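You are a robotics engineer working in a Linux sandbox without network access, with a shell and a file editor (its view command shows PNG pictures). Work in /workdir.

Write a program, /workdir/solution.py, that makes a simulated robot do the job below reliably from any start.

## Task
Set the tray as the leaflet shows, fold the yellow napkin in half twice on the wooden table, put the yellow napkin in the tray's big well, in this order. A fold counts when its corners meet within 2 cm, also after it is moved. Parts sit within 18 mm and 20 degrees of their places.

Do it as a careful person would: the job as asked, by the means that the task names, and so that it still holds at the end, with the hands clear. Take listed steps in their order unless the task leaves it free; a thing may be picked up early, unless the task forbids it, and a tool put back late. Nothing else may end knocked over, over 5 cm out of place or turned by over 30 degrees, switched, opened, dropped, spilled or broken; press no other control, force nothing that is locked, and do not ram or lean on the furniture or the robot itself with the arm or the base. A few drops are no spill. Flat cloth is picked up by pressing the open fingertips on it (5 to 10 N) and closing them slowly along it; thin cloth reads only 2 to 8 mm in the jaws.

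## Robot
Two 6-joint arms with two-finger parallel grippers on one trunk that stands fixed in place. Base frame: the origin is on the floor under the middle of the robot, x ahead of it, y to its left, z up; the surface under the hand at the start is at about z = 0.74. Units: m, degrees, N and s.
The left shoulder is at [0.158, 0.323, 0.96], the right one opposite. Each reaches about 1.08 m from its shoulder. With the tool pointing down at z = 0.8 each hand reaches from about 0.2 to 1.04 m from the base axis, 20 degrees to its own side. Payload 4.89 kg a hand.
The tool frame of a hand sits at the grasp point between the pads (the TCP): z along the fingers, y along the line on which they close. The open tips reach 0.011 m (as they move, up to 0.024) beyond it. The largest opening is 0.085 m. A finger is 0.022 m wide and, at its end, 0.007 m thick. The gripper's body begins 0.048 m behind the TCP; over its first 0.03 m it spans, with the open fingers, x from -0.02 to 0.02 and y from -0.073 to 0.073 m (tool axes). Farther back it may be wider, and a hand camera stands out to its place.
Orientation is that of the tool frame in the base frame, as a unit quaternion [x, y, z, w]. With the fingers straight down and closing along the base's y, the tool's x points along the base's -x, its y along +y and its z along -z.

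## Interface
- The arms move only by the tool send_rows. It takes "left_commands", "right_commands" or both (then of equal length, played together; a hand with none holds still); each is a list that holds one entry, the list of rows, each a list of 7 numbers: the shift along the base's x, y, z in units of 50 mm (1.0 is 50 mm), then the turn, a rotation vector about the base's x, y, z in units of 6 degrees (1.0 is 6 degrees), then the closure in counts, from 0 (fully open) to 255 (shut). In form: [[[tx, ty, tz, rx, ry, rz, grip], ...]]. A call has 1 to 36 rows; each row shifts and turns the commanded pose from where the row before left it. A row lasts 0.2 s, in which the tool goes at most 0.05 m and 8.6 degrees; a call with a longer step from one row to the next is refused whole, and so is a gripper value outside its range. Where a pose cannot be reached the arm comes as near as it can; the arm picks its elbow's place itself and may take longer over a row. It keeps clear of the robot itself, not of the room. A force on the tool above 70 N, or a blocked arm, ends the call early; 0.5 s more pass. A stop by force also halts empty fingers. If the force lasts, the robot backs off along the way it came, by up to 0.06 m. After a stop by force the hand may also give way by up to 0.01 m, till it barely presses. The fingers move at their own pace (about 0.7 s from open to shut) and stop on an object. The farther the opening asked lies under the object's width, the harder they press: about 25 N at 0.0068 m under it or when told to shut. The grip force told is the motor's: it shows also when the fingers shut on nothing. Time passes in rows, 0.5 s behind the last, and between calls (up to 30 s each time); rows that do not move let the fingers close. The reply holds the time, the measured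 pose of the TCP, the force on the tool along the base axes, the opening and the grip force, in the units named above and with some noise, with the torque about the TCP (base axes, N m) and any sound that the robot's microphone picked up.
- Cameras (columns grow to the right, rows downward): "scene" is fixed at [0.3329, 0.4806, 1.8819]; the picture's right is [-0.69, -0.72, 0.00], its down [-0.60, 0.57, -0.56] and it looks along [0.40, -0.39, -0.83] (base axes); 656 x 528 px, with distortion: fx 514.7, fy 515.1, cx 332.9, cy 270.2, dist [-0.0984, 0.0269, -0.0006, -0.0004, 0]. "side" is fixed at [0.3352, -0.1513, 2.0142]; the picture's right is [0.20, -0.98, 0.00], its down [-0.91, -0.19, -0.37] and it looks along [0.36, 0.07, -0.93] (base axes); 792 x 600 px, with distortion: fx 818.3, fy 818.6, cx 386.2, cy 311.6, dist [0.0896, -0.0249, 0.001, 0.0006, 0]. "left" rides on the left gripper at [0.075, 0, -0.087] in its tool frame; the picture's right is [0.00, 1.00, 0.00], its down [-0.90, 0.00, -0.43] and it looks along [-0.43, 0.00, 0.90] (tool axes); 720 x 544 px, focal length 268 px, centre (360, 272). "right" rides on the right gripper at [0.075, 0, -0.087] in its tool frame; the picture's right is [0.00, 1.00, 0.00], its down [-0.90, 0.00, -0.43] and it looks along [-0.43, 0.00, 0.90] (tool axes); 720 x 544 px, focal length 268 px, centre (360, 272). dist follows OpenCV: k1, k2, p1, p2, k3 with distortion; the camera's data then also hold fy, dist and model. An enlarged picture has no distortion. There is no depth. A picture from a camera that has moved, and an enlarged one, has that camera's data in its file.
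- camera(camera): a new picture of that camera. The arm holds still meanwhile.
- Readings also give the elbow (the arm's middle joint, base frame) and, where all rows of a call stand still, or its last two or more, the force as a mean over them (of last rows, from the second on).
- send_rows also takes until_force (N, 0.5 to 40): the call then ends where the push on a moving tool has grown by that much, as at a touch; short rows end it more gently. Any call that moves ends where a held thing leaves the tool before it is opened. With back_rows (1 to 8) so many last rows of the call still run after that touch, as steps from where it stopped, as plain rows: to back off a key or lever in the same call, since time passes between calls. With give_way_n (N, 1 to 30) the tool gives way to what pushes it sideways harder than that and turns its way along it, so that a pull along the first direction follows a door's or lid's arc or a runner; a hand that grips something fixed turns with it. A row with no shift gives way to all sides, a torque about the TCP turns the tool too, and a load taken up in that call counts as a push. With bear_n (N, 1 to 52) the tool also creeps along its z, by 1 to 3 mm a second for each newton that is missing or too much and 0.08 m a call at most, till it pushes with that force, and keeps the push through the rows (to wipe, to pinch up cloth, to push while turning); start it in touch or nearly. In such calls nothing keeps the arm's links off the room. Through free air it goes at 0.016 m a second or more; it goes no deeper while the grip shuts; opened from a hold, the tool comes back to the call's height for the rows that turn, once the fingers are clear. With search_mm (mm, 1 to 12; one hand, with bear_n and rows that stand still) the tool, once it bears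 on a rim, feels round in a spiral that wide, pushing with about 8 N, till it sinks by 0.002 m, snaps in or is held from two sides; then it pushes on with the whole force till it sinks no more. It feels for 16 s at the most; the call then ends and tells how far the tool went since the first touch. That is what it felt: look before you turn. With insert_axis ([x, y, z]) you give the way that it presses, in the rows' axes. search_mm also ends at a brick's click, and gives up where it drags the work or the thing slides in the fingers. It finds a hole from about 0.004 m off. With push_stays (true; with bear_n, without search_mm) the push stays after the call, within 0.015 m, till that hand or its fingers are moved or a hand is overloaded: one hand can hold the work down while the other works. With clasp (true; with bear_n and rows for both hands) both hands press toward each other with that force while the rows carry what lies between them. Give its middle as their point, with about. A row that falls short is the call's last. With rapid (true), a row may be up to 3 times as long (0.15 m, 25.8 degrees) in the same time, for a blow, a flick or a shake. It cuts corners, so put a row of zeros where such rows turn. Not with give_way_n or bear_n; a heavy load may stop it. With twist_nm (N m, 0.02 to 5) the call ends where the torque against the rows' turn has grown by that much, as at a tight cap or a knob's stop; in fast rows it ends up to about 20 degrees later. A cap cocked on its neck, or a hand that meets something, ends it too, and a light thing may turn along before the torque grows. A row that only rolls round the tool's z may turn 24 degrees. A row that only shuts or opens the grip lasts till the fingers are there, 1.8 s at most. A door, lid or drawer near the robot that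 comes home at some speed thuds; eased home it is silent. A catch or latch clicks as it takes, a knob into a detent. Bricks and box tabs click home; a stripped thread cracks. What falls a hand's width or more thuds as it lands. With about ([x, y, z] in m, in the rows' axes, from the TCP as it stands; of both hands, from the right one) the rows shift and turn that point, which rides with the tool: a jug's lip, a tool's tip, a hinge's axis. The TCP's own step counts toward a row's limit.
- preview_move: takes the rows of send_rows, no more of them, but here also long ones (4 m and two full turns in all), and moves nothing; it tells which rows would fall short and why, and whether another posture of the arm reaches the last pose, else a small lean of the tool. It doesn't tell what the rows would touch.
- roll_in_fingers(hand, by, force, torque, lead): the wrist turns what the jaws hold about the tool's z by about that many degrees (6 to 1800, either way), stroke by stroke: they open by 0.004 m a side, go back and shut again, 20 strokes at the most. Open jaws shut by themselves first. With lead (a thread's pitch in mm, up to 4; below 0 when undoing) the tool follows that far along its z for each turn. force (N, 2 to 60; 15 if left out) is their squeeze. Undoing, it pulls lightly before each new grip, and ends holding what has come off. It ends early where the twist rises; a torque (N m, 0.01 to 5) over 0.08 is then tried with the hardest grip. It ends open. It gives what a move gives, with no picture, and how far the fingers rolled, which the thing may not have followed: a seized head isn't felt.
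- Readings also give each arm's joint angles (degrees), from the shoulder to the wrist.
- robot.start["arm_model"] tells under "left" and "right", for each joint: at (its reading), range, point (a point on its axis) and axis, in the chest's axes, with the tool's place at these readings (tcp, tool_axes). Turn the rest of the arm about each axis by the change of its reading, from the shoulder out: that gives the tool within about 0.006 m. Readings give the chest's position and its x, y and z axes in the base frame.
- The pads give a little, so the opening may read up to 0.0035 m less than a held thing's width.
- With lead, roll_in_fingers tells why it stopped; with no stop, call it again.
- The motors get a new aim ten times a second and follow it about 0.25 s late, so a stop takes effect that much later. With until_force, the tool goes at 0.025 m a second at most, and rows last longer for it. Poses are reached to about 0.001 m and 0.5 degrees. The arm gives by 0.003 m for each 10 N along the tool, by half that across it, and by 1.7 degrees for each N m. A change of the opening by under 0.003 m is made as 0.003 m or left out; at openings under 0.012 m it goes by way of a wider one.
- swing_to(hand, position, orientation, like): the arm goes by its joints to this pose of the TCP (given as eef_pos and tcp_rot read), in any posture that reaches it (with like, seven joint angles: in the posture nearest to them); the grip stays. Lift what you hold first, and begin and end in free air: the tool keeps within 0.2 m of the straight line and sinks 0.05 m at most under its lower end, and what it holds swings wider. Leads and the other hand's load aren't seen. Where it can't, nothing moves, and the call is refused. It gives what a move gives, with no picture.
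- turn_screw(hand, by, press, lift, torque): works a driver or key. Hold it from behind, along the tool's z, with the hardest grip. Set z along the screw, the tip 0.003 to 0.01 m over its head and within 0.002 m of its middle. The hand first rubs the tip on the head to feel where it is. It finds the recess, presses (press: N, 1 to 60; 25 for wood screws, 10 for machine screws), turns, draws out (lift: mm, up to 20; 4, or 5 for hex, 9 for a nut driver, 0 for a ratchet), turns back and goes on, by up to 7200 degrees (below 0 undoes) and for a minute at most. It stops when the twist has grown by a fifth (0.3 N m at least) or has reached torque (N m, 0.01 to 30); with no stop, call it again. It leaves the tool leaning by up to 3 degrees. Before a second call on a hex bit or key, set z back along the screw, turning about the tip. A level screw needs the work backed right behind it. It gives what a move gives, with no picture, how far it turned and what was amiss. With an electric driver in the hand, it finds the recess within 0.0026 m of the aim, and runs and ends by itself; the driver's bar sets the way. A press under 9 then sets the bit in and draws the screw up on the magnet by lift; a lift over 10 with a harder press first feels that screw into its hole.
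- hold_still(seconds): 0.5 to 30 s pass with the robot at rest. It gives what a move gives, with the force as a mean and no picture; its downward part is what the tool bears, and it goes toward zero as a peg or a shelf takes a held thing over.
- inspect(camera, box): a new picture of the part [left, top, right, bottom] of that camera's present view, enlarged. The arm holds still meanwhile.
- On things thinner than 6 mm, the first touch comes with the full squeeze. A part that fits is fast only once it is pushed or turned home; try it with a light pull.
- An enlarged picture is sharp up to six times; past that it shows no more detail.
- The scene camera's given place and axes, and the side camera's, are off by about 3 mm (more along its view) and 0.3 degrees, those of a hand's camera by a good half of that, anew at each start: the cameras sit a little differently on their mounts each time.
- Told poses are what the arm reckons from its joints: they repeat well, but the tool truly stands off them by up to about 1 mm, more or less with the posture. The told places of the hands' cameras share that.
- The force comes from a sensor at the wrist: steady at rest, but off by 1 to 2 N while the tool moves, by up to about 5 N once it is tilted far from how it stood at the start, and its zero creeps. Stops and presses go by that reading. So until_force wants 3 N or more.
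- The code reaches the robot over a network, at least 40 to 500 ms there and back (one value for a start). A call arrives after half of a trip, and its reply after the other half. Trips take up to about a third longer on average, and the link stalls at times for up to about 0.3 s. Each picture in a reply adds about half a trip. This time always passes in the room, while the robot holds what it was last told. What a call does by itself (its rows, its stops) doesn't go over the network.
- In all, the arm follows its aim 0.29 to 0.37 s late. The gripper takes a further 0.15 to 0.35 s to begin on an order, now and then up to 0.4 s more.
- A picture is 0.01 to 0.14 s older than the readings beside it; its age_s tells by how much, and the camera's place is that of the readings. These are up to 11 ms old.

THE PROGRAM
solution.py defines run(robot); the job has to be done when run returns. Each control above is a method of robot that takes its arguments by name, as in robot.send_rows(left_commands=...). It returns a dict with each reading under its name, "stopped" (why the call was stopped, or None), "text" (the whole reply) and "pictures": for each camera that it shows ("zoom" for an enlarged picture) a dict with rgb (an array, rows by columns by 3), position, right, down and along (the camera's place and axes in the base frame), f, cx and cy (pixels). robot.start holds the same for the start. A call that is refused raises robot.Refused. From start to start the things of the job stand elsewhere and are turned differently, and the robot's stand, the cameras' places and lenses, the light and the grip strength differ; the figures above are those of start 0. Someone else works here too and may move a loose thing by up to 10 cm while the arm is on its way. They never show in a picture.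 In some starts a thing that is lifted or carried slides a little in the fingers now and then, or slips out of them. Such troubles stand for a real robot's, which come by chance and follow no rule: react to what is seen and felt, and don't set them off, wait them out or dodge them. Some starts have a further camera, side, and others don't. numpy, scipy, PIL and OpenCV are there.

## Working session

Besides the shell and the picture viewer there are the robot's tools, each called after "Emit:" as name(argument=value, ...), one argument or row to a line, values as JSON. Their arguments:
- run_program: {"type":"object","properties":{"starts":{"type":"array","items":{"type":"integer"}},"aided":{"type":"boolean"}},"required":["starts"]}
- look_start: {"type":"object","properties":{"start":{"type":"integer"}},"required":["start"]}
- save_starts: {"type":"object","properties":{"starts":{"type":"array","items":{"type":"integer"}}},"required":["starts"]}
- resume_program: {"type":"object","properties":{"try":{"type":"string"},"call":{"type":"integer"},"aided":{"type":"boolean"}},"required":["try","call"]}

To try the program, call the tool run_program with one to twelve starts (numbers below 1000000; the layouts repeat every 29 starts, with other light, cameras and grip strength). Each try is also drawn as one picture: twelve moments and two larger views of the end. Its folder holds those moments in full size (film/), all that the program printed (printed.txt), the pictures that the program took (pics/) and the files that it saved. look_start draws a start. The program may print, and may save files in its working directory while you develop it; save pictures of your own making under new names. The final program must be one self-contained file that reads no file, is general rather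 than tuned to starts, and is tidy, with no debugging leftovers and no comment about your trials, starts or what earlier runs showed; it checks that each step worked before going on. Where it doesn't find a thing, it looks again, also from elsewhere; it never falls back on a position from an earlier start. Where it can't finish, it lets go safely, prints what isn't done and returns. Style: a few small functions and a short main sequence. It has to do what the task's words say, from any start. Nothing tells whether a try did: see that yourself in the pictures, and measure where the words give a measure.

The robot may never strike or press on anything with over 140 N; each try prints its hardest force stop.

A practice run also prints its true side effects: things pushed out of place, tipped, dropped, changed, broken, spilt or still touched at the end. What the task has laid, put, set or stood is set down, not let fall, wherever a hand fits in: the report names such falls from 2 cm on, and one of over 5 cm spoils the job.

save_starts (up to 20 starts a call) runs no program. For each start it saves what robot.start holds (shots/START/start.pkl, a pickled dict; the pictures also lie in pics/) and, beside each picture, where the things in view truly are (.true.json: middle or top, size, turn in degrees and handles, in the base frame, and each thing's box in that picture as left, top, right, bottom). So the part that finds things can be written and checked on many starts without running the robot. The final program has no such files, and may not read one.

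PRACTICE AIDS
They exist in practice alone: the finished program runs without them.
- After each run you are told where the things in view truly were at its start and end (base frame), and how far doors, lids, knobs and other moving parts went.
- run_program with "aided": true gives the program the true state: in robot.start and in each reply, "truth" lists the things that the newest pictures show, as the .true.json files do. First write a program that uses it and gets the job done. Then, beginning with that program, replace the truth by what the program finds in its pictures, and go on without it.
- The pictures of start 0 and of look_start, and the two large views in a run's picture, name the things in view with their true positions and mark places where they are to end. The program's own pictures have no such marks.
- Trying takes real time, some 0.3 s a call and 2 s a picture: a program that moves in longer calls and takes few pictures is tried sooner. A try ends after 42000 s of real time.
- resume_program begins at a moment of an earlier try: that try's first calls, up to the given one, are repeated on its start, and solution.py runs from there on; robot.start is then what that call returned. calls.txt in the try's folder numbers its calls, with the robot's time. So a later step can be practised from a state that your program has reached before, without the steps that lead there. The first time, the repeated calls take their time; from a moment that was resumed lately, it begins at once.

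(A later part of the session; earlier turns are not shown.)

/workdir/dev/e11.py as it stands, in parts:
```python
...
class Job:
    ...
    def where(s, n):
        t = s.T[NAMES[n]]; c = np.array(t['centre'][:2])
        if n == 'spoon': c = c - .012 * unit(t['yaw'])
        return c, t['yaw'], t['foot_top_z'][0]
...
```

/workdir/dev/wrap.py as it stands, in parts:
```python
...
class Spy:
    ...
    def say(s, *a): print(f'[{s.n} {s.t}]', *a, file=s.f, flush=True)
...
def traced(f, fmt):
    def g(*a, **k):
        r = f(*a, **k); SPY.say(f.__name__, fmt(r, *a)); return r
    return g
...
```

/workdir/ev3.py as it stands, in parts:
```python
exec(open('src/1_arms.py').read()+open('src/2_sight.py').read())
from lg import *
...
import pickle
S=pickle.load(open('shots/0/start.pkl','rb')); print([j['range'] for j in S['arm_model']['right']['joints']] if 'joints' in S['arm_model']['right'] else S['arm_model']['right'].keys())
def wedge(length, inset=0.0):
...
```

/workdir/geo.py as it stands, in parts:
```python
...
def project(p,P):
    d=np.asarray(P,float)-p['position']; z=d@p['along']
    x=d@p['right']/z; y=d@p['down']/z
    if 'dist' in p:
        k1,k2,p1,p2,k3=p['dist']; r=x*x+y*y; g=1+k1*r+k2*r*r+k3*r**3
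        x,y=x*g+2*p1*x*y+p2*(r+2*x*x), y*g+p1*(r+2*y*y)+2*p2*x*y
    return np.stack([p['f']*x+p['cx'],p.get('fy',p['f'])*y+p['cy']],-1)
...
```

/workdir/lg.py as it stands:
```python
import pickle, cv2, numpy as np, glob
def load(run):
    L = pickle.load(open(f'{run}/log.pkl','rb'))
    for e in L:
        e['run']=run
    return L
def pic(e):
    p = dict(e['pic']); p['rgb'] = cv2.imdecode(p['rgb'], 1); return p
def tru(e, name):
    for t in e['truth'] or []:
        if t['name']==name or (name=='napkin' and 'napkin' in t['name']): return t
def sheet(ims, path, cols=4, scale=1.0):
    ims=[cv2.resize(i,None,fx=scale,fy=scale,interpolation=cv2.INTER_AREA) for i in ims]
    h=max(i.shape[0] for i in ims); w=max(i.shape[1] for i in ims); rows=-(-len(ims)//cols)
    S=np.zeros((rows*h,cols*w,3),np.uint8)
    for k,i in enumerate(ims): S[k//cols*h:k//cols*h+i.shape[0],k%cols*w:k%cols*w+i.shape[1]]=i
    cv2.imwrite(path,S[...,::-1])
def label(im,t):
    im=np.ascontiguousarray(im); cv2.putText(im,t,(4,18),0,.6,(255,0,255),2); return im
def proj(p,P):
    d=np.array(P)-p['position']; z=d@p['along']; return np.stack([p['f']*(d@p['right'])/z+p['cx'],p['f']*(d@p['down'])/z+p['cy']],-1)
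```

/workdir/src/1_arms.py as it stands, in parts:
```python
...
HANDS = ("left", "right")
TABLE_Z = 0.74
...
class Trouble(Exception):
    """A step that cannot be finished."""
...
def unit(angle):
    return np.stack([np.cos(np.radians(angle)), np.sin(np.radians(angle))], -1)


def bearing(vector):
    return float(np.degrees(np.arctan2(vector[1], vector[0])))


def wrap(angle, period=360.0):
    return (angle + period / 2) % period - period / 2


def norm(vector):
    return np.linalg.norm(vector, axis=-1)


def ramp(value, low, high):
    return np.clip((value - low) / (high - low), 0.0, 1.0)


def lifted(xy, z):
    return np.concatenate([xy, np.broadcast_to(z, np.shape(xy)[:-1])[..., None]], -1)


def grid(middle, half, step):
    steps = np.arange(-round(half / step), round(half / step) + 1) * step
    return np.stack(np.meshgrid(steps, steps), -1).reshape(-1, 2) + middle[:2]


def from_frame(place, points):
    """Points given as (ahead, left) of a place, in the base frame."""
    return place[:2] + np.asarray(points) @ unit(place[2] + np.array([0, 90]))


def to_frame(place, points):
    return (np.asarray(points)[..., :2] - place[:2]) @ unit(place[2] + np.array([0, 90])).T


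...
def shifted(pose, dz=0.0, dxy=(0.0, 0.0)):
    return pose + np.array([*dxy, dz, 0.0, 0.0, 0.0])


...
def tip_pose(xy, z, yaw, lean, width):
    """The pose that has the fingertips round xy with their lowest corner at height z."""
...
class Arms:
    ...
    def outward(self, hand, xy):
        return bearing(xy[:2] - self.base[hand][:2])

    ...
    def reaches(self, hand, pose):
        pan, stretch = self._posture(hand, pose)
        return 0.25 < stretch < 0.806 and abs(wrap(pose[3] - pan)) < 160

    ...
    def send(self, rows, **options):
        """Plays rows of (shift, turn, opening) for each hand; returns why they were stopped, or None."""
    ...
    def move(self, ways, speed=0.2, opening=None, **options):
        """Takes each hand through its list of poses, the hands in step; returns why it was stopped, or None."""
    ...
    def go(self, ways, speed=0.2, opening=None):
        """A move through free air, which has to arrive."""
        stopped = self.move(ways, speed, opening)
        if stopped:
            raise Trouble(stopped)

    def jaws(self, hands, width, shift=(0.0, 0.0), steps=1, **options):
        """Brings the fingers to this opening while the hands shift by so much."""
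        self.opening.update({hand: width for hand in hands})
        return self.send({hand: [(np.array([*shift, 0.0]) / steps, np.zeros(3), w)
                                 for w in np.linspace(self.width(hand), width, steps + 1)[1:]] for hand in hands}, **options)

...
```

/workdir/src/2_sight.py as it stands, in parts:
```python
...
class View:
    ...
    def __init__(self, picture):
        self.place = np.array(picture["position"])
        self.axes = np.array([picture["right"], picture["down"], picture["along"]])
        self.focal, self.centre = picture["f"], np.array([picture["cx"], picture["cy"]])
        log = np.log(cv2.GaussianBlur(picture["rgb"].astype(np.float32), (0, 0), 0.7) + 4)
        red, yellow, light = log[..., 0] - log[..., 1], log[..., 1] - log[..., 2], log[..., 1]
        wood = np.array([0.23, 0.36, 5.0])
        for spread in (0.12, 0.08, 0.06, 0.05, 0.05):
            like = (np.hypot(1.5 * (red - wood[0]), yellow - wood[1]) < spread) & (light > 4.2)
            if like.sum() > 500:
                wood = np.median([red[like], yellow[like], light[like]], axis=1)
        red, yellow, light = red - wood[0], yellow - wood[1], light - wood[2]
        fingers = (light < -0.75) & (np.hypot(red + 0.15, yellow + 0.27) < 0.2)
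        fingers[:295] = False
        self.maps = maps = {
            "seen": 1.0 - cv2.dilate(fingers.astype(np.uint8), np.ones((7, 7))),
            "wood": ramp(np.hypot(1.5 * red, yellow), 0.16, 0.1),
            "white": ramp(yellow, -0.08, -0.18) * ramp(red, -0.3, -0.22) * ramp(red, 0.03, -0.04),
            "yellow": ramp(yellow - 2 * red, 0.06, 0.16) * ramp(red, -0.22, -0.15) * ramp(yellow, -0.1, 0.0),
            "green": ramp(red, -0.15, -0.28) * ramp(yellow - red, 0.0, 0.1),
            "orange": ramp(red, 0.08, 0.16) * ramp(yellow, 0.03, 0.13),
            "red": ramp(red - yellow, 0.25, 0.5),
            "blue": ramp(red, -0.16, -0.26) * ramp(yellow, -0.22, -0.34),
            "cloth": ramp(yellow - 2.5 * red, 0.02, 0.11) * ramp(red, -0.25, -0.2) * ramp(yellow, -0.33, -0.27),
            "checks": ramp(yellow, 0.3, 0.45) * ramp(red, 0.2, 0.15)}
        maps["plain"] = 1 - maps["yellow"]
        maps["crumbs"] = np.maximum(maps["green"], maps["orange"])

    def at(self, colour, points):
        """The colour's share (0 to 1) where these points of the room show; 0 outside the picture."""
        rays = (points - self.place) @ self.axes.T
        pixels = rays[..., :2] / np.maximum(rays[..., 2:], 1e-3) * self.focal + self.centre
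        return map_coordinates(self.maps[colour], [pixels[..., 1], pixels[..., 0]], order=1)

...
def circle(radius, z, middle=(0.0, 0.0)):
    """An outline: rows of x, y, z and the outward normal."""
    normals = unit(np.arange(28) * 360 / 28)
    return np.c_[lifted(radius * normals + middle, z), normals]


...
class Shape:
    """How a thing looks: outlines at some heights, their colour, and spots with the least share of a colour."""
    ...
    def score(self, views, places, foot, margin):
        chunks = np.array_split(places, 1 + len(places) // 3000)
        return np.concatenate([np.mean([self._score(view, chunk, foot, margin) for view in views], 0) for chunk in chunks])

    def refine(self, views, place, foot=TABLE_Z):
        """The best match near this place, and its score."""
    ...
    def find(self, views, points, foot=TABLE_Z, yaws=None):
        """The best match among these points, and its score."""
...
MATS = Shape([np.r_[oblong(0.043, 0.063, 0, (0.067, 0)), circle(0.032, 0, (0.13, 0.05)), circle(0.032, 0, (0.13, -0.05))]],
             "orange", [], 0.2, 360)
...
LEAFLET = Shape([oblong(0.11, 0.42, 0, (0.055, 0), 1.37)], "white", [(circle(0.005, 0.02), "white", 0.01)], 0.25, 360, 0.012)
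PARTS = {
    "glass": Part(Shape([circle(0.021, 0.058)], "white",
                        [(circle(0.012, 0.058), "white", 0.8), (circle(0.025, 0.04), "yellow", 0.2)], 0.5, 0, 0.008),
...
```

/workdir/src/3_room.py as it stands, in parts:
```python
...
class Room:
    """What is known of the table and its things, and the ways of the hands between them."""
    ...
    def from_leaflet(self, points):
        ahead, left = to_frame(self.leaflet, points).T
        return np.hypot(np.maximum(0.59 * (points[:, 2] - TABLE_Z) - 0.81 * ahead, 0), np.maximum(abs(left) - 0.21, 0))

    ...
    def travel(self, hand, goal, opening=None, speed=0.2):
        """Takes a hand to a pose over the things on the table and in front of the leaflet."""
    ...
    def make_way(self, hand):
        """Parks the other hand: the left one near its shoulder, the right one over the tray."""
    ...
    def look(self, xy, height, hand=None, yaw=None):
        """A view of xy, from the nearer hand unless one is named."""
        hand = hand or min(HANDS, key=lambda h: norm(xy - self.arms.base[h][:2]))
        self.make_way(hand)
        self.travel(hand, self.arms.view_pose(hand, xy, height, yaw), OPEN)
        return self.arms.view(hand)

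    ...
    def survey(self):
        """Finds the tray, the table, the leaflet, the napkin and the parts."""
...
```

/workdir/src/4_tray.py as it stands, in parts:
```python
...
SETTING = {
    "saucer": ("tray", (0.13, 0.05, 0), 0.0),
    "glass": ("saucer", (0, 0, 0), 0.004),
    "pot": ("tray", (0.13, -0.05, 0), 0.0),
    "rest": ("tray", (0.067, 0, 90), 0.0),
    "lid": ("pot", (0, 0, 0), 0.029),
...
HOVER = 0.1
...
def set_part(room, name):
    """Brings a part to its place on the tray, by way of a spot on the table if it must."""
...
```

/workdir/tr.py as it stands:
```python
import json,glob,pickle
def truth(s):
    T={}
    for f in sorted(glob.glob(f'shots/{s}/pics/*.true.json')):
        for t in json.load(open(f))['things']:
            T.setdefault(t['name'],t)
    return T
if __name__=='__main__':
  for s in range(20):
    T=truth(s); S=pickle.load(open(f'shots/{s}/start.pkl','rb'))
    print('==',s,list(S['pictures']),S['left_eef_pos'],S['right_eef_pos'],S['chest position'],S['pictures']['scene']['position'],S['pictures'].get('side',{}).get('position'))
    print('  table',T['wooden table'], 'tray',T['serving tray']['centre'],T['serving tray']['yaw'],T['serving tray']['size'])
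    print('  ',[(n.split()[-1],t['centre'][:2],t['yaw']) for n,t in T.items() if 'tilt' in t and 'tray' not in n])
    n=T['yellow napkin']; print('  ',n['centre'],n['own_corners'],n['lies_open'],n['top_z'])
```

View /workdir/pics/a.png

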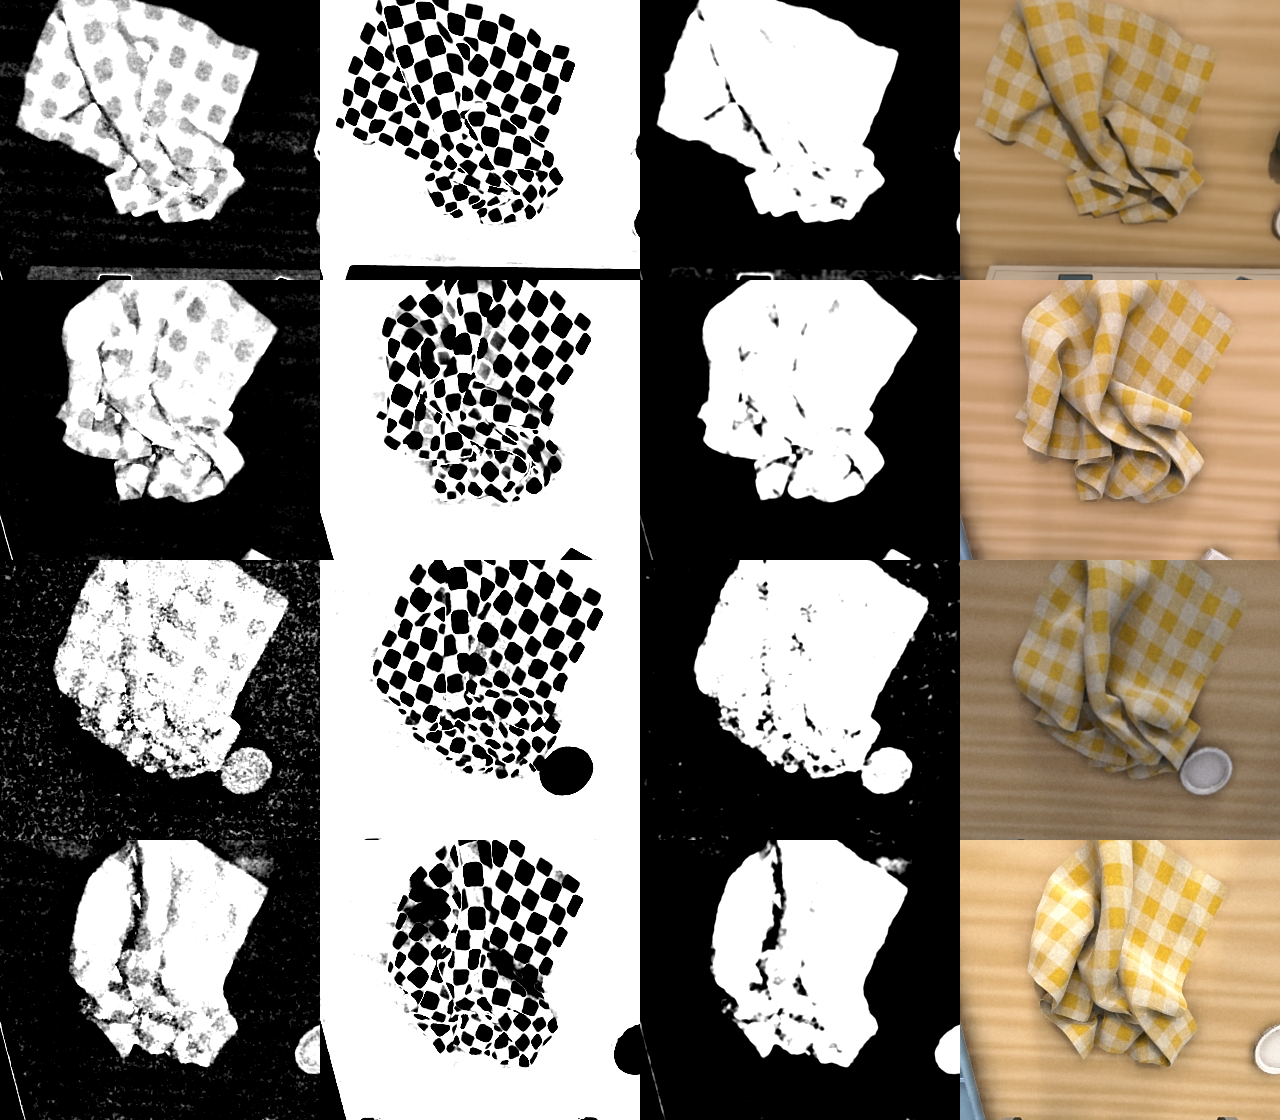

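```bash
cd /workdir && python - <<'EOF'
import pickle
S=pickle.load(open('shots/0/start.pkl','rb')); print(S['arm_model']['right']['range'], S['arm_model']['left']['range'])
def sub(path, a, b):
    s=open(path).read(); assert s.count(a)==1,(path,a,s.count(a)); open(path,'w').write(s.replace(a,b))
sub('src/2_sight.py','''            "cloth": ramp(yellow - 2.5 * red, 0.02, 0.11) * ramp(red, -0.25, -0.2) * ramp(yellow, -0.33, -0.27),
''','''            "cloth": ramp(cv2.GaussianBlur(cloth, (0, 0), 1.2), 0.25, 0.6),
''')
sub('src/2_sight.py','''        self.maps = maps = {
''','''        cloth = ramp(yellow - 2.5 * red, 0.02, 0.11) * ramp(red, -0.25, -0.2) * ramp(yellow, -0.33, -0.27)
        cloth = np.where(log[..., 0] > np.log(254), ramp(abs(yellow), 0.1, 0.18), cloth)
        self.maps = maps = {
''')
sub('src/2_sight.py','''PARTS = {
''','''CORNER = Shape([np.array([row for step in np.linspace(0.004, 0.05, 10) for row in ([step, 0, 0.001, 0, -1], [0, step, 0.001, -1, 0])])],
               "cloth", [(circle(0.006, 0.001, (0.014, 0.014)), "cloth", 0.7)], 0.6, 360, 0.008)
PARTS = {
''')
EOF
cat > src/5_napkin.py <<'EOF'


# ---------------------------------------------------------------- folding the napkin

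SIDE = 0.315
INSET = 0.014
HEM = 0.02


def outline(room, view):
    """The rim of the napkin as the view shows it, or None."""
    ahead, left = np.meshgrid(np.arange(0.0, 0.575, 0.002), np.arange(-0.585, 0.585, 0.002))
    points = lifted(from_frame(room.table, np.stack([ahead, left], -1)), TABLE_Z + 0.003)
    free = room.from_leaflet(points.reshape(-1, 3)).reshape(ahead.shape) > 0.005
    checks = (view.at("checks", points) > 0.5) & free
    cloth = (view.at("cloth", points) > 0.5) & free & (cv2.dilate(checks.astype(np.uint8), np.ones((27, 27))) > 0)
    cloth = cv2.morphologyEx(cv2.medianBlur(cloth.astype(np.uint8), 3), cv2.MORPH_CLOSE, np.ones((5, 5)))
    rim = max(cv2.findContours(cloth, cv2.RETR_EXTERNAL, cv2.CHAIN_APPROX_NONE)[0], key=cv2.contourArea, default=None)
    return None if rim is None or cv2.contourArea(rim) < 1200 else points[rim[:, 0, 1], rim[:, 0, 0], :2]


def look_at_napkin(room, xy, height=0.3):
    """A view that shows the whole napkin, and its rim."""
    for aim in (xy, *(from_frame(room.table, spot) for spot in ((0.15, 0.1), (0.15, 0.4), (0.15, -0.25)))):
        for _ in range(3):
            view = room.look(aim, height, "right", room.table[2])
            rim = outline(room, view)
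            if rim is None:
                break
            middle = rim.mean(0)
            aim = (rim.min(0) + rim.max(0)) / 2
            if view.at("seen", lifted(rim + 0.012 * (rim - middle) / norm(rim - middle)[:, None], TABLE_Z)).min() > 0.5:
                return view, rim
            height = min(height + 0.05, 0.42)
    raise Trouble("the napkin was not found")


def corners(view, rim):
    """The right-angled corners of the rim with their scores; the cloth lies between a corner's yaw and its left."""
    places = np.concatenate([lifted(rim[::2], yaw) for yaw in range(0, 360, 10)])
    scores, found = CORNER.score([view], places, TABLE_Z, CORNER.blur), []
    while scores.max() > 0.5:
        found.append(CORNER.refine([view], places[scores.argmax()]))
        scores[norm(places[:, :2] - places[scores.argmax(), :2]) < 0.04] = 0
    return [(place, score) for place, score in found if score > CORNER.good]


def packet(rim, yaw):
    """The box round a folded napkin: its place, turned about like yaw, and its size ahead and to the left."""
    turn = cv2.minAreaRect(rim.astype(np.float32))[2]
    frame = np.array([0.0, 0.0, yaw + wrap(turn - yaw, 90)])
    low, high = np.percentile(to_frame(frame, rim), [2, 98], axis=0)
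    return np.array([*from_frame(frame, (low + high) / 2), frame[2]]), high - low


@dataclass
class Pinch:
    """A hold on the napkin's edge: where, the way into the cloth, and the hand's yaw and pitch."""
    hand: str
    edge: np.ndarray
    inward: float
    yaw: float
    pitch: float = 0.0
    outside: float = 0.008
    inside: float = 0.025

    def pose(self):
        """One open fingertip is to stand on the cloth and the other, a little lower, beside it."""
        middle = self.edge + (self.inside - self.outside) / 2 * unit(self.inward)
        return tip_pose(middle, TABLE_Z, self.yaw, self.pitch * unit(self.yaw) + 3 * unit(self.inward), self.inside + self.outside)


def fingertips(arms, hand, xy, height, yaw, lean=(0.0, 0.0)):
    """The pose with the shut fingertips at xy, leaning outward as far as the arm needs it."""
    for more in range(0, 46, 2):
        pose = tip_pose(xy, TABLE_Z + height, yaw, lean + more * unit(arms.outward(hand, xy)), 0.0)
        if arms.reaches(hand, pose):
            break
    return pose


def holding(arms, hands):
    return all(0.0007 < arms.width(hand) < 0.012 for hand in hands)


def pinch_up(room, pinches):
    """Presses the open fingertips down and sweeps the edge against the inner one; tells whether all hands hold."""
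    arms = room.arms
    if len(pinches) == 1:
        room.make_way(pinches[0].hand)
    for pinch in pinches:
        room.travel(pinch.hand, shifted(pinch.pose(), 0.07), pinch.inside + pinch.outside)
    arms.go({pinch.hand: [shifted(pinch.pose(), 0.01)] for pinch in pinches}, 0.12)
    for pinch in pinches:
        hand, width = pinch.hand, pinch.inside + pinch.outside
        arms.move({hand: [shifted(pinch.pose(), -0.005)]}, 0.02, until_force=4)
        step = lifted(width / 12 * unit(pinch.inward), 0.0)
        arms.send({hand: [(step * (k > 0), np.zeros(3), width * (1 - k / 6)) for k in range(7)]}, bear_n=7)
        arms.opening[hand] = 0.0
    return holding(arms, [pinch.hand for pinch in pinches])


def let_go(arms, hands, outward, smooth=0.025):
    """Opens the fingers, strokes the hem that they held outward, presses it flat and lifts the hands."""
    held = {hand: arms.pose(hand) for hand in hands}
    arms.jaws(hands, 0.03, 0.012 * unit(outward), 3)
    arms.move({hand: [shifted(pose, -0.001, (0.012 + smooth) * unit(outward))] for hand, pose in held.items()}, 0.04)
    arms.go({hand: [shifted(arms.pose(hand), 0.035)] for hand in hands}, 0.12)
    arms.go({hand: [shifted(pose, 0.03, 0.008 * unit(outward)), shifted(pose, 0.008, 0.008 * unit(outward))] for hand, pose in held.items()}, 0.08, 0.0)
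    for hand, pose in held.items():
        arms.move({hand: [shifted(pose, -0.012, 0.008 * unit(outward))]}, 0.02, until_force=4)
    arms.go({hand: [shifted(pose, 0.03, 0.008 * unit(outward)), shifted(pose, HOVER)] for hand, pose in held.items()}, 0.12)


def workplace(room):
    """The point of the table's near edge at which both arms fold most easily, and the hand that works nearer to that edge."""
    def stretch(left, near):
        spots = {near: [(-0.04, 0.16), (-0.04, -0.16)], HANDS[near == "left"]: [(0.17, 0.16), (0.17, -0.16)]}
        spots["left"].append((0.08, 0.14))
        spots["right"].append((0.08, -0.14))
        return max(norm(from_frame(room.table, np.array(spots[hand]) + [0, left]) - room.arms.base[hand][:2]).max() for hand in HANDS)

    left, near = min(product(np.arange(0.0, 0.3, 0.01), HANDS), key=lambda way: stretch(*way) + 0.02 * (way[1] == "left"))
    return np.array([*from_frame(room.table, [0, left]), room.table[2]]), near


def corner_pinch(hand, corner, side):
    """The pinch at the left (1) or the right (-1) corner of an edge, with the hand looking along that edge."""
    along = corner[2] + 45 - 45 * side
    return Pinch(hand, corner[:2] + INSET * unit(along), along + 90 * side, along)


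def pull_straight(room, corner, goal):
    """Drags a corner to the goal on the left, which draws the edge on its right out of the heap."""
    arms = room.arms
    pinches = [corner_pinch(hand, corner, 1) for hand in HANDS]
    pinch = next((pinch for pinch in pinches if arms.reaches(pinch.hand, pinch.pose())), None)
    if pinch is None:
        raise Trouble("no hand reaches the napkin's corner")
    hand, yaw = pinch.hand, room.table[2] - 90
    if pinch_up(room, [pinch]):
        way = [(pinch.edge + HEM * unit(pinch.inward), 0.02, pinch.yaw), (0.7 * goal + 0.3 * pinch.edge, 0.04, yaw), (goal, 0.015, yaw), (goal, 0.005, yaw)]
        arms.move({hand: [fingertips(arms, hand, *step) for step in way]}, 0.12)
    let_go(arms, [hand], room.table[2] + 180)


def free_edge(room, bench):
    """Brings one whole edge of the napkin to lie straight and free; returns a pinch for each of its ends."""
    spot = room.heap.mean(0)
    for attempt in range(5):
        view, rim = look_at_napkin(room, spot)
        found = corners(view, rim)
        for (left, _), (right, _) in product(found, found):
            edge, along = right[:2] - left[:2], bearing(right[:2] - left[:2])
            pinches = [corner_pinch("left", left, 1), corner_pinch("right", right, -1)]
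            if (abs(norm(edge) - SIDE) < 0.017 and abs(wrap(left[2] - along)) < 30 and abs(wrap(right[2] - 90 - along)) < 35
                    and all(room.arms.reaches(pinch.hand, pinch.pose()) for pinch in pinches)):
                return pinches
        if not found:
            raise Trouble("no corner of the napkin shows")
        corner = max(found, key=lambda match: match[1] - abs(wrap(match[0][2] - bench[2] + 105)) / 200)[0]
        goal = from_frame(bench, [0.07, max(0.17, min(to_frame(bench, corner)[1] + 0.15, 0.33))])
        pull_straight(room, corner, goal)
        spot = goal + 0.15 * unit(bench[2] - 70)
    raise Trouble("no edge of the napkin came free")


def fold_first(room, bench, pinches):
    """Lets the napkin hang, draws it flat over the table's edge and lays the held corners back on the other two."""
    arms = room.arms

    def draw(frame, way, speed):
        arms.go({hand: [fingertips(arms, hand, from_frame(frame, [ahead, side * (SIDE / 2 - INSET - 0.002)]), height, frame[2] - 90 * side)
                        for ahead, height in way] for hand, side in zip(HANDS, (1, -1))}, speed)

    if not pinch_up(room, pinches):
        raise Trouble("the napkin's corners were not caught")
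    draw(bench, [(0.09, 0.1), (0.09, 0.31), (-0.06, 0.31), (-0.05, 0.2)], 0.2)
    draw(bench, [(0.15, 0.21), (0.18, 0.2), (0.21, 0.135)], 0.12)
    ends = []
    for hand, side in zip(HANDS, (1, -1)):
        points = grid(from_frame(bench, [0.04, side * SIDE / 2]), 0.05, 0.004)
        ends.append(CORNER.find([arms.view(hand)], points, yaws=bench[2] - 45 - 45 * side + np.arange(-20, 21, 10)))
    if min(score for _, score in ends) < CORNER.good:
        raise Trouble("the lower corners do not lie flat")
    left, right = (place[:2] for place, _ in ends)
    edge = np.array([*(left + right) / 2, bearing(left - right) - 90])
    draw(edge, [(HEM + 0.1, 0.09), (HEM + 0.03, 0.04), (HEM, 0.012), (HEM, 0.006)], 0.12)
    let_go(arms, HANDS, edge[2] + 180)
    return from_frame(edge, [SIDE / 4, 0])


def fold_second(room, place, size, near):
    """Takes the left end of the halved napkin with both hands and turns it over onto the right end."""
    arms, yaw = room.arms, place[2]
    span = size[0] / 2 - INSET
    hands = {near: (-span, 22), HANDS[near == "left"]: (span, 0)}
    pinches = [Pinch(hand, from_frame(place, [ahead, size[1] / 2]), yaw - 90, yaw, pitch, 0.008, 0.028) for hand, (ahead, pitch) in hands.items()]
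    if not pinch_up(room, pinches[::-1]):
        raise Trouble("the end of the halved napkin was not caught")
    end = size[1] / 2 - HEM
    way = [(end - 0.03, 0.04, 0), (0, 0.1, 0), (0.04 - end, 0.05, TILT), (-end, 0.02, TILT), (-end, 0.009, TILT)]
    arms.go({hand: [fingertips(arms, hand, from_frame(place, [ahead, left]), height, yaw, pitch * unit(yaw) + tilt * unit(yaw + 90))
                    for left, height, tilt in way] for hand, (ahead, pitch) in hands.items()}, 0.1)
    let_go(arms, HANDS, yaw - 90)
    return from_frame(place, [0, -SIDE / 4])


def lay_in_well(room, place, size):
    """Lifts the folded napkin by its four corners and lays it out along the diagonal of the big well."""
    arms, inward = room.arms, room.tray[2] + 45
    pinch = Pinch("right", from_frame(place, -size / 2), place[2] + 45, place[2] - 45, 0, 0.016, 0.05)
    if not pinch_up(room, [pinch]):
        raise Trouble("the folded napkin was not caught")
    well = from_frame(room.tray, [-0.072, 0])
    way = [(pinch.edge + 0.09 * unit(pinch.inward), 0.08), (pinch.edge + 0.1 * unit(pinch.inward), 0.22)]
    way += [(well + ahead * unit(inward), height + 0.005)
            for ahead, height in ((0.1, 0.22), (0.11, 0.185), (0.06, 0.14), (-0.04, 0.05), (-0.07, 0.015), (-0.07, 0.008))]
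    arms.go({"right": [fingertips(arms, "right", xy, height, inward - 90) for xy, height in way]}, 0.12)
    let_go(arms, ["right"], inward + 180, 0.0)
    return well
EOF
cat > dev/m2.py <<'EOF'

TILT = 0
def napkin(room):
    bench, near = workplace(room); SPY.say('bench', to_frame(room.table, bench).round(3), near)
    pinches = free_edge(room, bench)
    spot = fold_first(room, bench, pinches)
    place, size = packet(look_at_napkin(room, spot)[1], bench[2]); SPY.say('packet', place.round(3), size.round(3))
    spot = fold_second(room, place, size, near)
    place, size = packet(look_at_napkin(room, spot, .24)[1], bench[2]); SPY.say('packet', place.round(3), size.round(3))
    spot = lay_in_well(room, place, size)
    place, size = packet(look_at_napkin(room, spot, .24)[1], bench[2]); SPY.say('packet', to_frame(room.tray, place).round(3), size.round(3))
def run(robot):
    room = Room(robot)
    try:
        room.survey()
        if robot.start['time_s'] < 1:
            for name in SETTING:
                set_part(room, name)
        napkin(room)
    except Trouble as trouble:
        print("Not done:", trouble); SPY.say('TROUBLE', trouble)
EOF
cat >> dev/wrap.py <<'EOF'
def ntruth(room=None):
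    t = next((t for k, t in SPY.T.items() if 'napkin' in k and 'own_corners' in t), None)
    if t is None: return ''
    C = np.array(t['own_corners']); d = lambda i, j: round(norm(C[i] - C[j]) * 1000)
    return f"C {(np.c_[to_frame(ROOM[0].table, C), C[:, 2] - .74] * 1000).round().astype(int).tolist()} 03:{d(0,3)} 12:{d(1,2)} 01:{d(0,1)} 32:{d(3,2)} 02:{d(0,2)} 13:{d(1,3)} top {t['top_z']}"
ROOM = []
_ri = Room.__init__
def _init(self, robot): _ri(self, robot); ROOM.append(self)
Room.__init__ = _init
tf = lambda p: [*(to_frame(ROOM[0].table, p) * 1000).round().astype(int).tolist(), round(wrap(p[2] - ROOM[0].table[2]))]
if 'look_at_napkin' in globals():
    look_at_napkin = traced(look_at_napkin, lambda r, *a: ntruth())
    corners = traced(corners, lambda r, *a: ' '.join(f'{tf(p)}:{s:.2f}' for p, s in r))
    pinch_up = traced(pinch_up, lambda r, room, ps: ' '.join(f'{p.hand} {tf([*p.edge, p.inward])} w{room.arms.width(p.hand) * 1000:.1f}' for p in ps))
EOF
cat > mk.sh <<'EOF'
#!/bin/sh
cd /workdir && cat src/1_arms.py src/2_sight.py src/3_room.py src/4_tray.py src/5_napkin.py dev/${1:-m2}.py dev/wrap.py > solution.py && python -c "import solution"
EOF
chmod +x mk.sh && ./mk.sh && tail -2 runs/016_start13/calls.txt
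```

```text
[[-170.0, 170.0], [-95.0, 112.0], [0.0, 0.0], [2.0, 164.0], [-66.0, 273.0], [-170.0, 170.0], [-175.0, 175.0]] [[-170.0, 170.0], [-95.0, 112.0], [0.0, 0.0], [2.0, 164.0], [-66.0, 273.0], [-170.0, 170.0], [-175.0, 175.0]]
173 307.6 s send_rows
174 307.8 s camera
```

Emit:
resume_program(
  try="016_start13",
  call=172,
  aided=true,
)

```text
start 13: the program ran to its end; ended at 316 s after 13 calls; force stops 0; side effects: none; picture: runs/017_start13/film.png
truly, at the start (base frame, m): small saucer middle [0.893, 0.141, 0.745], turned -80.0 degrees; small pudding glass middle [0.676, 0.157, 0.774], turned -18.0 degrees; crumb pot middle [0.674, 0.368, 0.757], turned -100.0 degrees; spoon rest middle [0.928, -0.113, 0.746], turned -101.0 degrees; crumb pot lid middle [0.867, 0.335, 0.753], turned -42.0 degrees; red sundae spoon middle [0.783, 0.154, 0.746], turned -107.0 degrees; yellow napkin middle [0.764, -0.091, 0.755], its own corners [[0.795, -0.072, 0.741], [0.845, -0.135, 0.747], [0.773, -0.17, 0.741], [0.668, 0.009, 0.741]], 34% lying open; wooden table top [0.898, -0.095, 0.74], turned -90.0 degrees; tray's big well top [0.753, -0.42, 0.745], turned -90.0 degrees; serving tray middle [0.825, -0.42, 0.749], turned -90.0 degrees
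truly, at the end (base frame, m): small saucer middle [0.957, -0.37, 0.749], turned -168.0 degrees; small pudding glass middle [0.954, -0.37, 0.786], turned -62.0 degrees; crumb pot middle [0.956, -0.47, 0.762], turned 158.0 degrees; spoon rest middle [0.904, -0.42, 0.751], turned -90.0 degrees; crumb pot lid middle [0.97, -0.471, 0.793], turned -118.0 degrees; red sundae spoon middle [0.892, -0.434, 0.764], turned -90.0 degrees; yellow napkin middle [0.764, -0.091, 0.755], its own corners [[0.795, -0.072, 0.741], [0.845, -0.135, 0.747], [0.773, -0.17, 0.741], [0.668, 0.009, 0.741]], 34% lying open; wooden table top [0.898, -0.095, 0.74], turned -90.0 degrees; tray's big well top [0.753, -0.42, 0.745], turned -90.0 degrees; serving tray middle [0.825, -0.42, 0.749], turned -90.0 degrees
Not done: the tray was not found
```

```bash
cd /workdir && python - <<'EOF'
s=open('dev/m2.py').read()
s=s.replace('''        room.survey()
        if robot''','''        if robot.start['time_s'] > 1:
            MATS.good = -1; ft = Room.find_tray
            def ft2(self):
                v = ft(self); self.tray[2] = wrap(self.tray[2], 180); return v
            Room.find_tray = ft2; Room.spot_parts = lambda *a: []
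        room.survey()
        if robot''')
open('dev/m2.py','w').write(s)
EOF
./mk.sh
```

```text
(no output)
```

Emit:
resume_program(
  try="016_start13",
  call=172,
  aided=true,
)

```text
start 13: the program ran to its end; ended at 448 s after 62 calls; force stops 0; side effects: napkin on the floor; picture: runs/018_start13/film.png
truly, at the start (base frame, m): small saucer middle [0.893, 0.141, 0.745], turned -80.0 degrees; small pudding glass middle [0.676, 0.157, 0.774], turned -18.0 degrees; crumb pot middle [0.674, 0.368, 0.757], turned -100.0 degrees; spoon rest middle [0.928, -0.113, 0.746], turned -101.0 degrees; crumb pot lid middle [0.867, 0.335, 0.753], turned -42.0 degrees; red sundae spoon middle [0.783, 0.154, 0.746], turned -107.0 degrees; yellow napkin middle [0.764, -0.091, 0.755], its own corners [[0.795, -0.072, 0.741], [0.845, -0.135, 0.747], [0.773, -0.17, 0.741], [0.668, 0.009, 0.741]], 34% lying open; wooden table top [0.898, -0.095, 0.74], turned -90.0 degrees; tray's big well top [0.753, -0.42, 0.745], turned -90.0 degrees; serving tray middle [0.825, -0.42, 0.749], turned -90.0 degrees
truly, at the end (base frame, m): small saucer middle [0.957, -0.37, 0.749], turned -168.0 degrees; small pudding glass middle [0.954, -0.37, 0.786], turned -62.0 degrees; crumb pot middle [0.956, -0.47, 0.762], turned 158.0 degrees; spoon rest middle [0.904, -0.42, 0.751], turned -90.0 degrees; crumb pot lid middle [0.97, -0.471, 0.793], turned -118.0 degrees; red sundae spoon middle [0.892, -0.434, 0.764], turned -90.0 degrees; yellow napkin middle [0.603, 0.418, 0.01], its own corners [[0.631, 0.247, 0.001], [0.589, 0.503, 0.003], [0.723, 0.55, 0.001], [0.652, 0.313, 0.0]], 36% lying open; wooden table top [0.898, -0.095, 0.74], turned -90.0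 degrees; tray's big well top [0.753, -0.42, 0.745], turned -90.0 degrees; serving tray middle [0.825, -0.42, 0.749], turned -90.0 degrees
Not done: the napkin was not found
```

```bash
cd /workdir && cut -c1-260 runs/018_start13/trace.txt; cat > sh.py <<'EOF'
import sys
from lg import *
run=glob.glob('runs/'+sys.argv[1]+'*')[0]; L=load(run)
L=[e for e in L if any(k in e['tag'] for k in ('napkin','fold','edge','well','dbg'))]
if len(sys.argv)>2: L=[e for e in L if str(e['n']) in sys.argv[2:]]
ims=[]
for e in L[:12]:
    p=pic(e); im=p['rgb'].copy(); t=tru(e,'napkin')
    if t and 'own_corners' in t:
        for k,c in enumerate(t['own_corners']):
            xy=tuple(int(v) for v in proj(p,c)); cv2.circle(im,xy,4,(255,0,0),1); cv2.putText(im,str(k),(xy[0]+5,xy[1]),0,.5,(255,0,0),1)
    ims.append(label(im[:400,130:590],f"{e['n']} {e['cam']}"))
sheet(ims,'pics/a.png',3,.9 if len(ims)>6 else 1)
EOF
python sh.py 018
```

```text
[8 316.9] survey tray [ 0.825 -0.419  0.   ] table [-0.22   0.322] 0.4 leaflet [0.168 0.404] 
[8 316.9] bench [0.   0.21] right
[11 324.4] look_at_napkin C [[191, 24, 1], [240, -39, 7], [168, -74, 1], [64, 106, 1]] 03:151 12:80 01:81 32:208 02:100 13:228 top 0.79
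[11 324.4] corners [65, 108, -106]:0.98 [28, -23, -8]:0.66 [35, 13, -17]:0.66 [184, -85, 100]:0.60 [75, -77, -21]:0.65 [260, 21, 111]:0.65 [187, 106, -120]:0.66
[16 338.4] pinch_up left [61, 94, -16] w1.6
[26 360.6] look_at_napkin C [[212, 153, 1], [145, -13, 1], [-2, 148, -107], [46, 394, 1]] 03:293 12:243 01:179 32:273 02:240 13:419 top 0.763
[26 360.6] corners [55, 406, -127]:0.85 [146, -10, 55]:0.98 [279, 177, 133]:0.94 [180, 287, 130]:0.69 [241, 221, 138]:0.63 [166, 305, 133]:0.62 [2, 389, 90]:0.76
[31 376.4] pinch_up left [47, 395, -37] w2.1
[41 398.0] look_at_napkin C [[139, 296, 1], [18, 149, 1], [4, 367, -186], [24, 556, 1]] 03:284 12:288 01:190 32:267 02:241 13:407 top 0.764
[41 398.0] corners [206, 305, 120]:0.93 [20, 150, 41]:0.96 [38, 567, -131]:0.81 [1, 545, 88]:0.75
[46 414.9] pinch_up left [29, 556, -41] w2.1
[62 448.1] TROUBLE the napkin was not found
[62 448.1] real 679
```

View /workdir/pics/a.png

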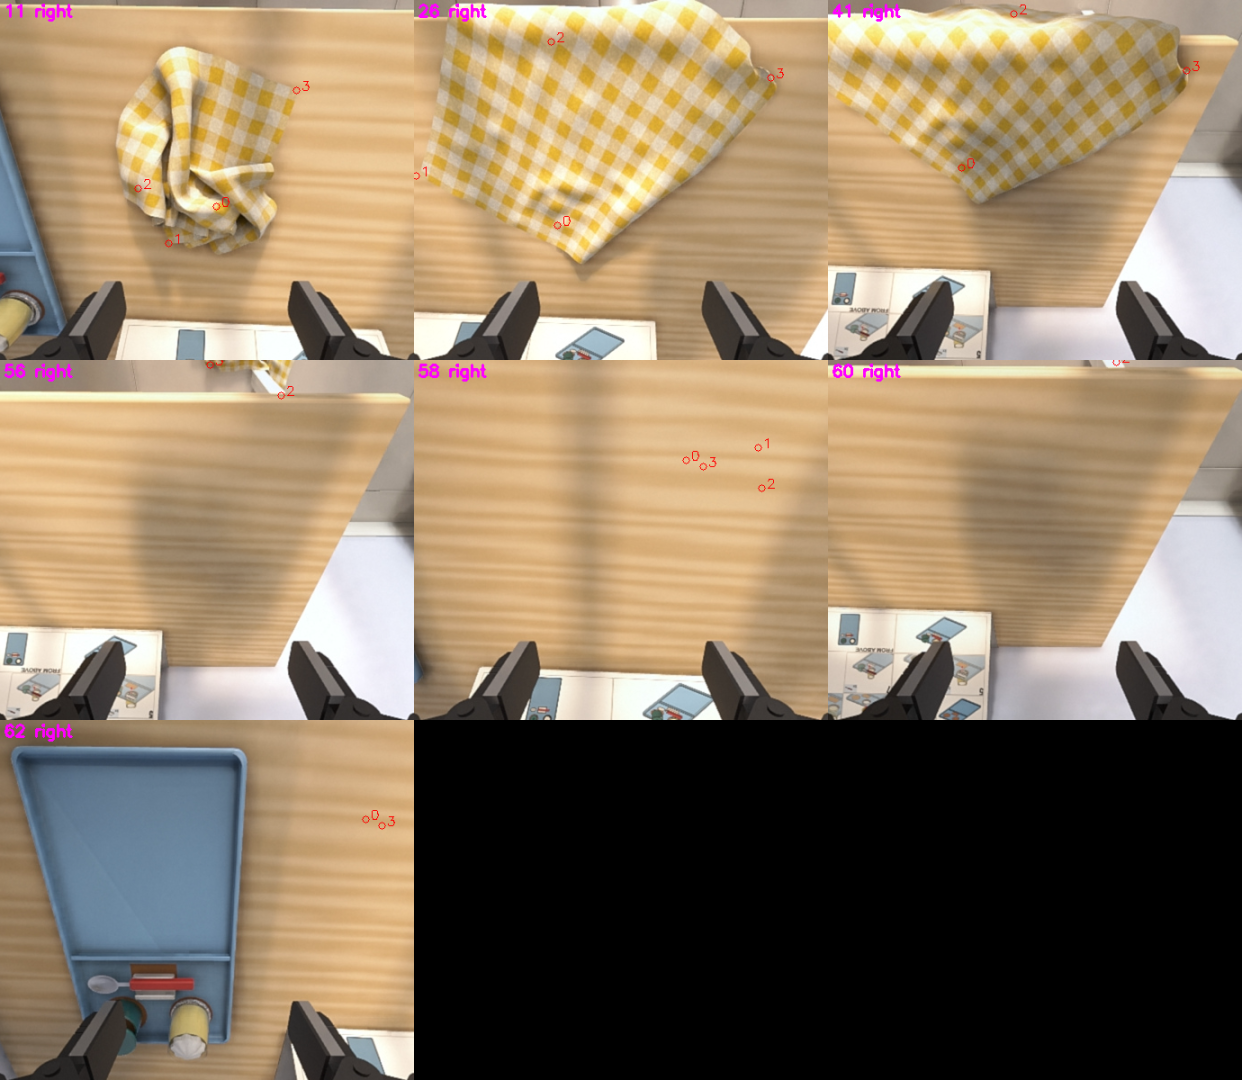

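```bash
cd /workdir && python - <<'EOF'
s=open('dev/m2.py').read()
a=s.index('def napkin'); b=s.index('def run')
open('dev/m3.py','w').write('''
def dbg(room, cam='scene', tag=''):
    room.arms.view(cam); SPY.say(tag, ntruth().split(' 03')[0])
def napkin(room):
    arms = room.arms; T = room.table
    view, rim = look_at_napkin(room, room.heap.mean(0))
    corner = max(corners(view, rim), key=lambda m: m[1])[0]
    pinch = corner_pinch('left', corner, 1); pinch_up(room, [pinch])
    a = to_frame(T, pinch.edge + HEM * unit(pinch.inward)); g = np.array([.2, a[1] + .27])
    for k in range(1, 8):
        arms.move({'left': [fingertips(arms, 'left', from_frame(T, a + (g - a) * k / 7), .03, pinch.yaw)]}, .12); dbg(room, 'scene', k)
'''+s[b:])
EOF
./mk.sh m3
cat > so.py <<'EOF'
import sys
exec(open('src/1_arms.py').read())
from lg import *
from tr import truth
run=glob.glob('runs/'+sys.argv[1]+'*')[0]; L=load(run); s=int(run.split('start')[1])
t=truth(s%29)['serving tray']; tr=np.array([*t['centre'][:2],t['yaw']+90]); T=np.array([*from_frame(tr,[-.215,.325]),tr[2]])
L=[e for e in L if any(k in e['tag'] for k in ('napkin','fold','edge','well','dbg'))]
if len(sys.argv)>2: L=[e for e in L if str(e['n']) in sys.argv[2:]]
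ims=[]; res=.0018
for e in L[:12]:
    p=pic(e); G=np.stack(np.meshgrid(np.arange(.43,-.1,-res),np.arange(.5,-.25,-res),indexing='ij'),-1)
    import geo
    uv=geo.project({k:np.array(v) if isinstance(v,list) else v for k,v in p.items()},lifted(from_frame(T,G),.743)).astype(np.float32); im=cv2.remap(p['rgb'],uv[...,0],uv[...,1],cv2.INTER_LINEAR); t=tru(e,'napkin')
    if t and 'own_corners' in t:
        for k,c in enumerate(t['own_corners']):
            u,v=to_frame(T,c); xy=(int((.5-v)/res),int((.43-u)/res)); cv2.circle(im,xy,3,(255,0,0),1); cv2.putText(im,str(k),(xy[0]+5,xy[1]),0,.5,(255,0,0),1)
    ims.append(label(im,f"{e['n']}"))
sheet(ims,'pics/a.png',3,1)
EOF
```

```text
(no output)
```

Emit:
resume_program(
  try="016_start13",
  call=172,
  aided=true,
)

```text
start 13: the program ran to its end; ended at 353 s after 30 calls; force stops 0; side effects: napkin is still touched; picture: runs/019_start13/film.png
truly, at the start (base frame, m): small saucer middle [0.893, 0.141, 0.745], turned -80.0 degrees; small pudding glass middle [0.676, 0.157, 0.774], turned -18.0 degrees; crumb pot middle [0.674, 0.368, 0.757], turned -100.0 degrees; spoon rest middle [0.928, -0.113, 0.746], turned -101.0 degrees; crumb pot lid middle [0.867, 0.335, 0.753], turned -42.0 degrees; red sundae spoon middle [0.783, 0.154, 0.746], turned -107.0 degrees; yellow napkin middle [0.764, -0.091, 0.755], its own corners [[0.795, -0.072, 0.741], [0.845, -0.135, 0.747], [0.773, -0.17, 0.741], [0.668, 0.009, 0.741]], 34% lying open; wooden table top [0.898, -0.095, 0.74], turned -90.0 degrees; tray's big well top [0.753, -0.42, 0.745], turned -90.0 degrees; serving tray middle [0.825, -0.42, 0.749], turned -90.0 degrees
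truly, at the end (base frame, m): small saucer middle [0.957, -0.37, 0.749], turned -168.0 degrees; small pudding glass middle [0.954, -0.37, 0.786], turned -62.0 degrees; crumb pot middle [0.956, -0.47, 0.762], turned 158.0 degrees; spoon rest middle [0.904, -0.42, 0.751], turned -90.0 degrees; crumb pot lid middle [0.97, -0.471, 0.793], turned -118.0 degrees; red sundae spoon middle [0.892, -0.434, 0.764], turned -90.0 degrees; yellow napkin middle [0.779, 0.078, 0.749], its own corners [[0.825, 0.007, 0.741], [0.817, -0.119, 0.741], [0.581, 0.084, 0.734], [0.803, 0.27, 0.77]], 67% lying open; wooden table top [0.898, -0.095, 0.74], turned -90.0 degrees; tray's big well top [0.753, -0.42, 0.745], turned -90.0 degrees; serving tray middle [0.825, -0.42, 0.749], turned -90.0 degrees; tray leaflet middle [1.088, -0.011, 0.873], turned -93.0 degrees
```

```bash
cd /workdir && cut -c1-160 runs/019_start13/trace.txt | tail -9; python so.py 019
```

```text
[16 341.0] pinch_up left [62, 95, -16] w1.6
[18 343.4] 1 C [[191, 24, 1], [240, -39, 7], [123, -78, 1], [100, 135, 27]]
[20 344.9] 2 C [[191, 25, 1], [239, -39, 6], [103, -70, 1], [117, 173, 29]]
[22 346.5] 3 C [[192, 27, 1], [235, -41, 5], [73, -36, 1], [133, 212, 30]]
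[24 348.1] 4 C [[193, 29, 1], [231, -41, 7], [46, 10, 1], [151, 251, 29]]
[26 349.6] 5 C [[199, 39, 1], [234, -26, 11], [17, 57, 1], [168, 290, 29]]
[28 351.4] 6 C [[212, 67, 1], [212, -60, 1], [-2, 114, 1], [185, 328, 30]]
[30 352.9] 7 C [[221, 103, 1], [212, -23, 1], [-22, 182, -6], [201, 366, 30]]
[30 352.9] real 295
```

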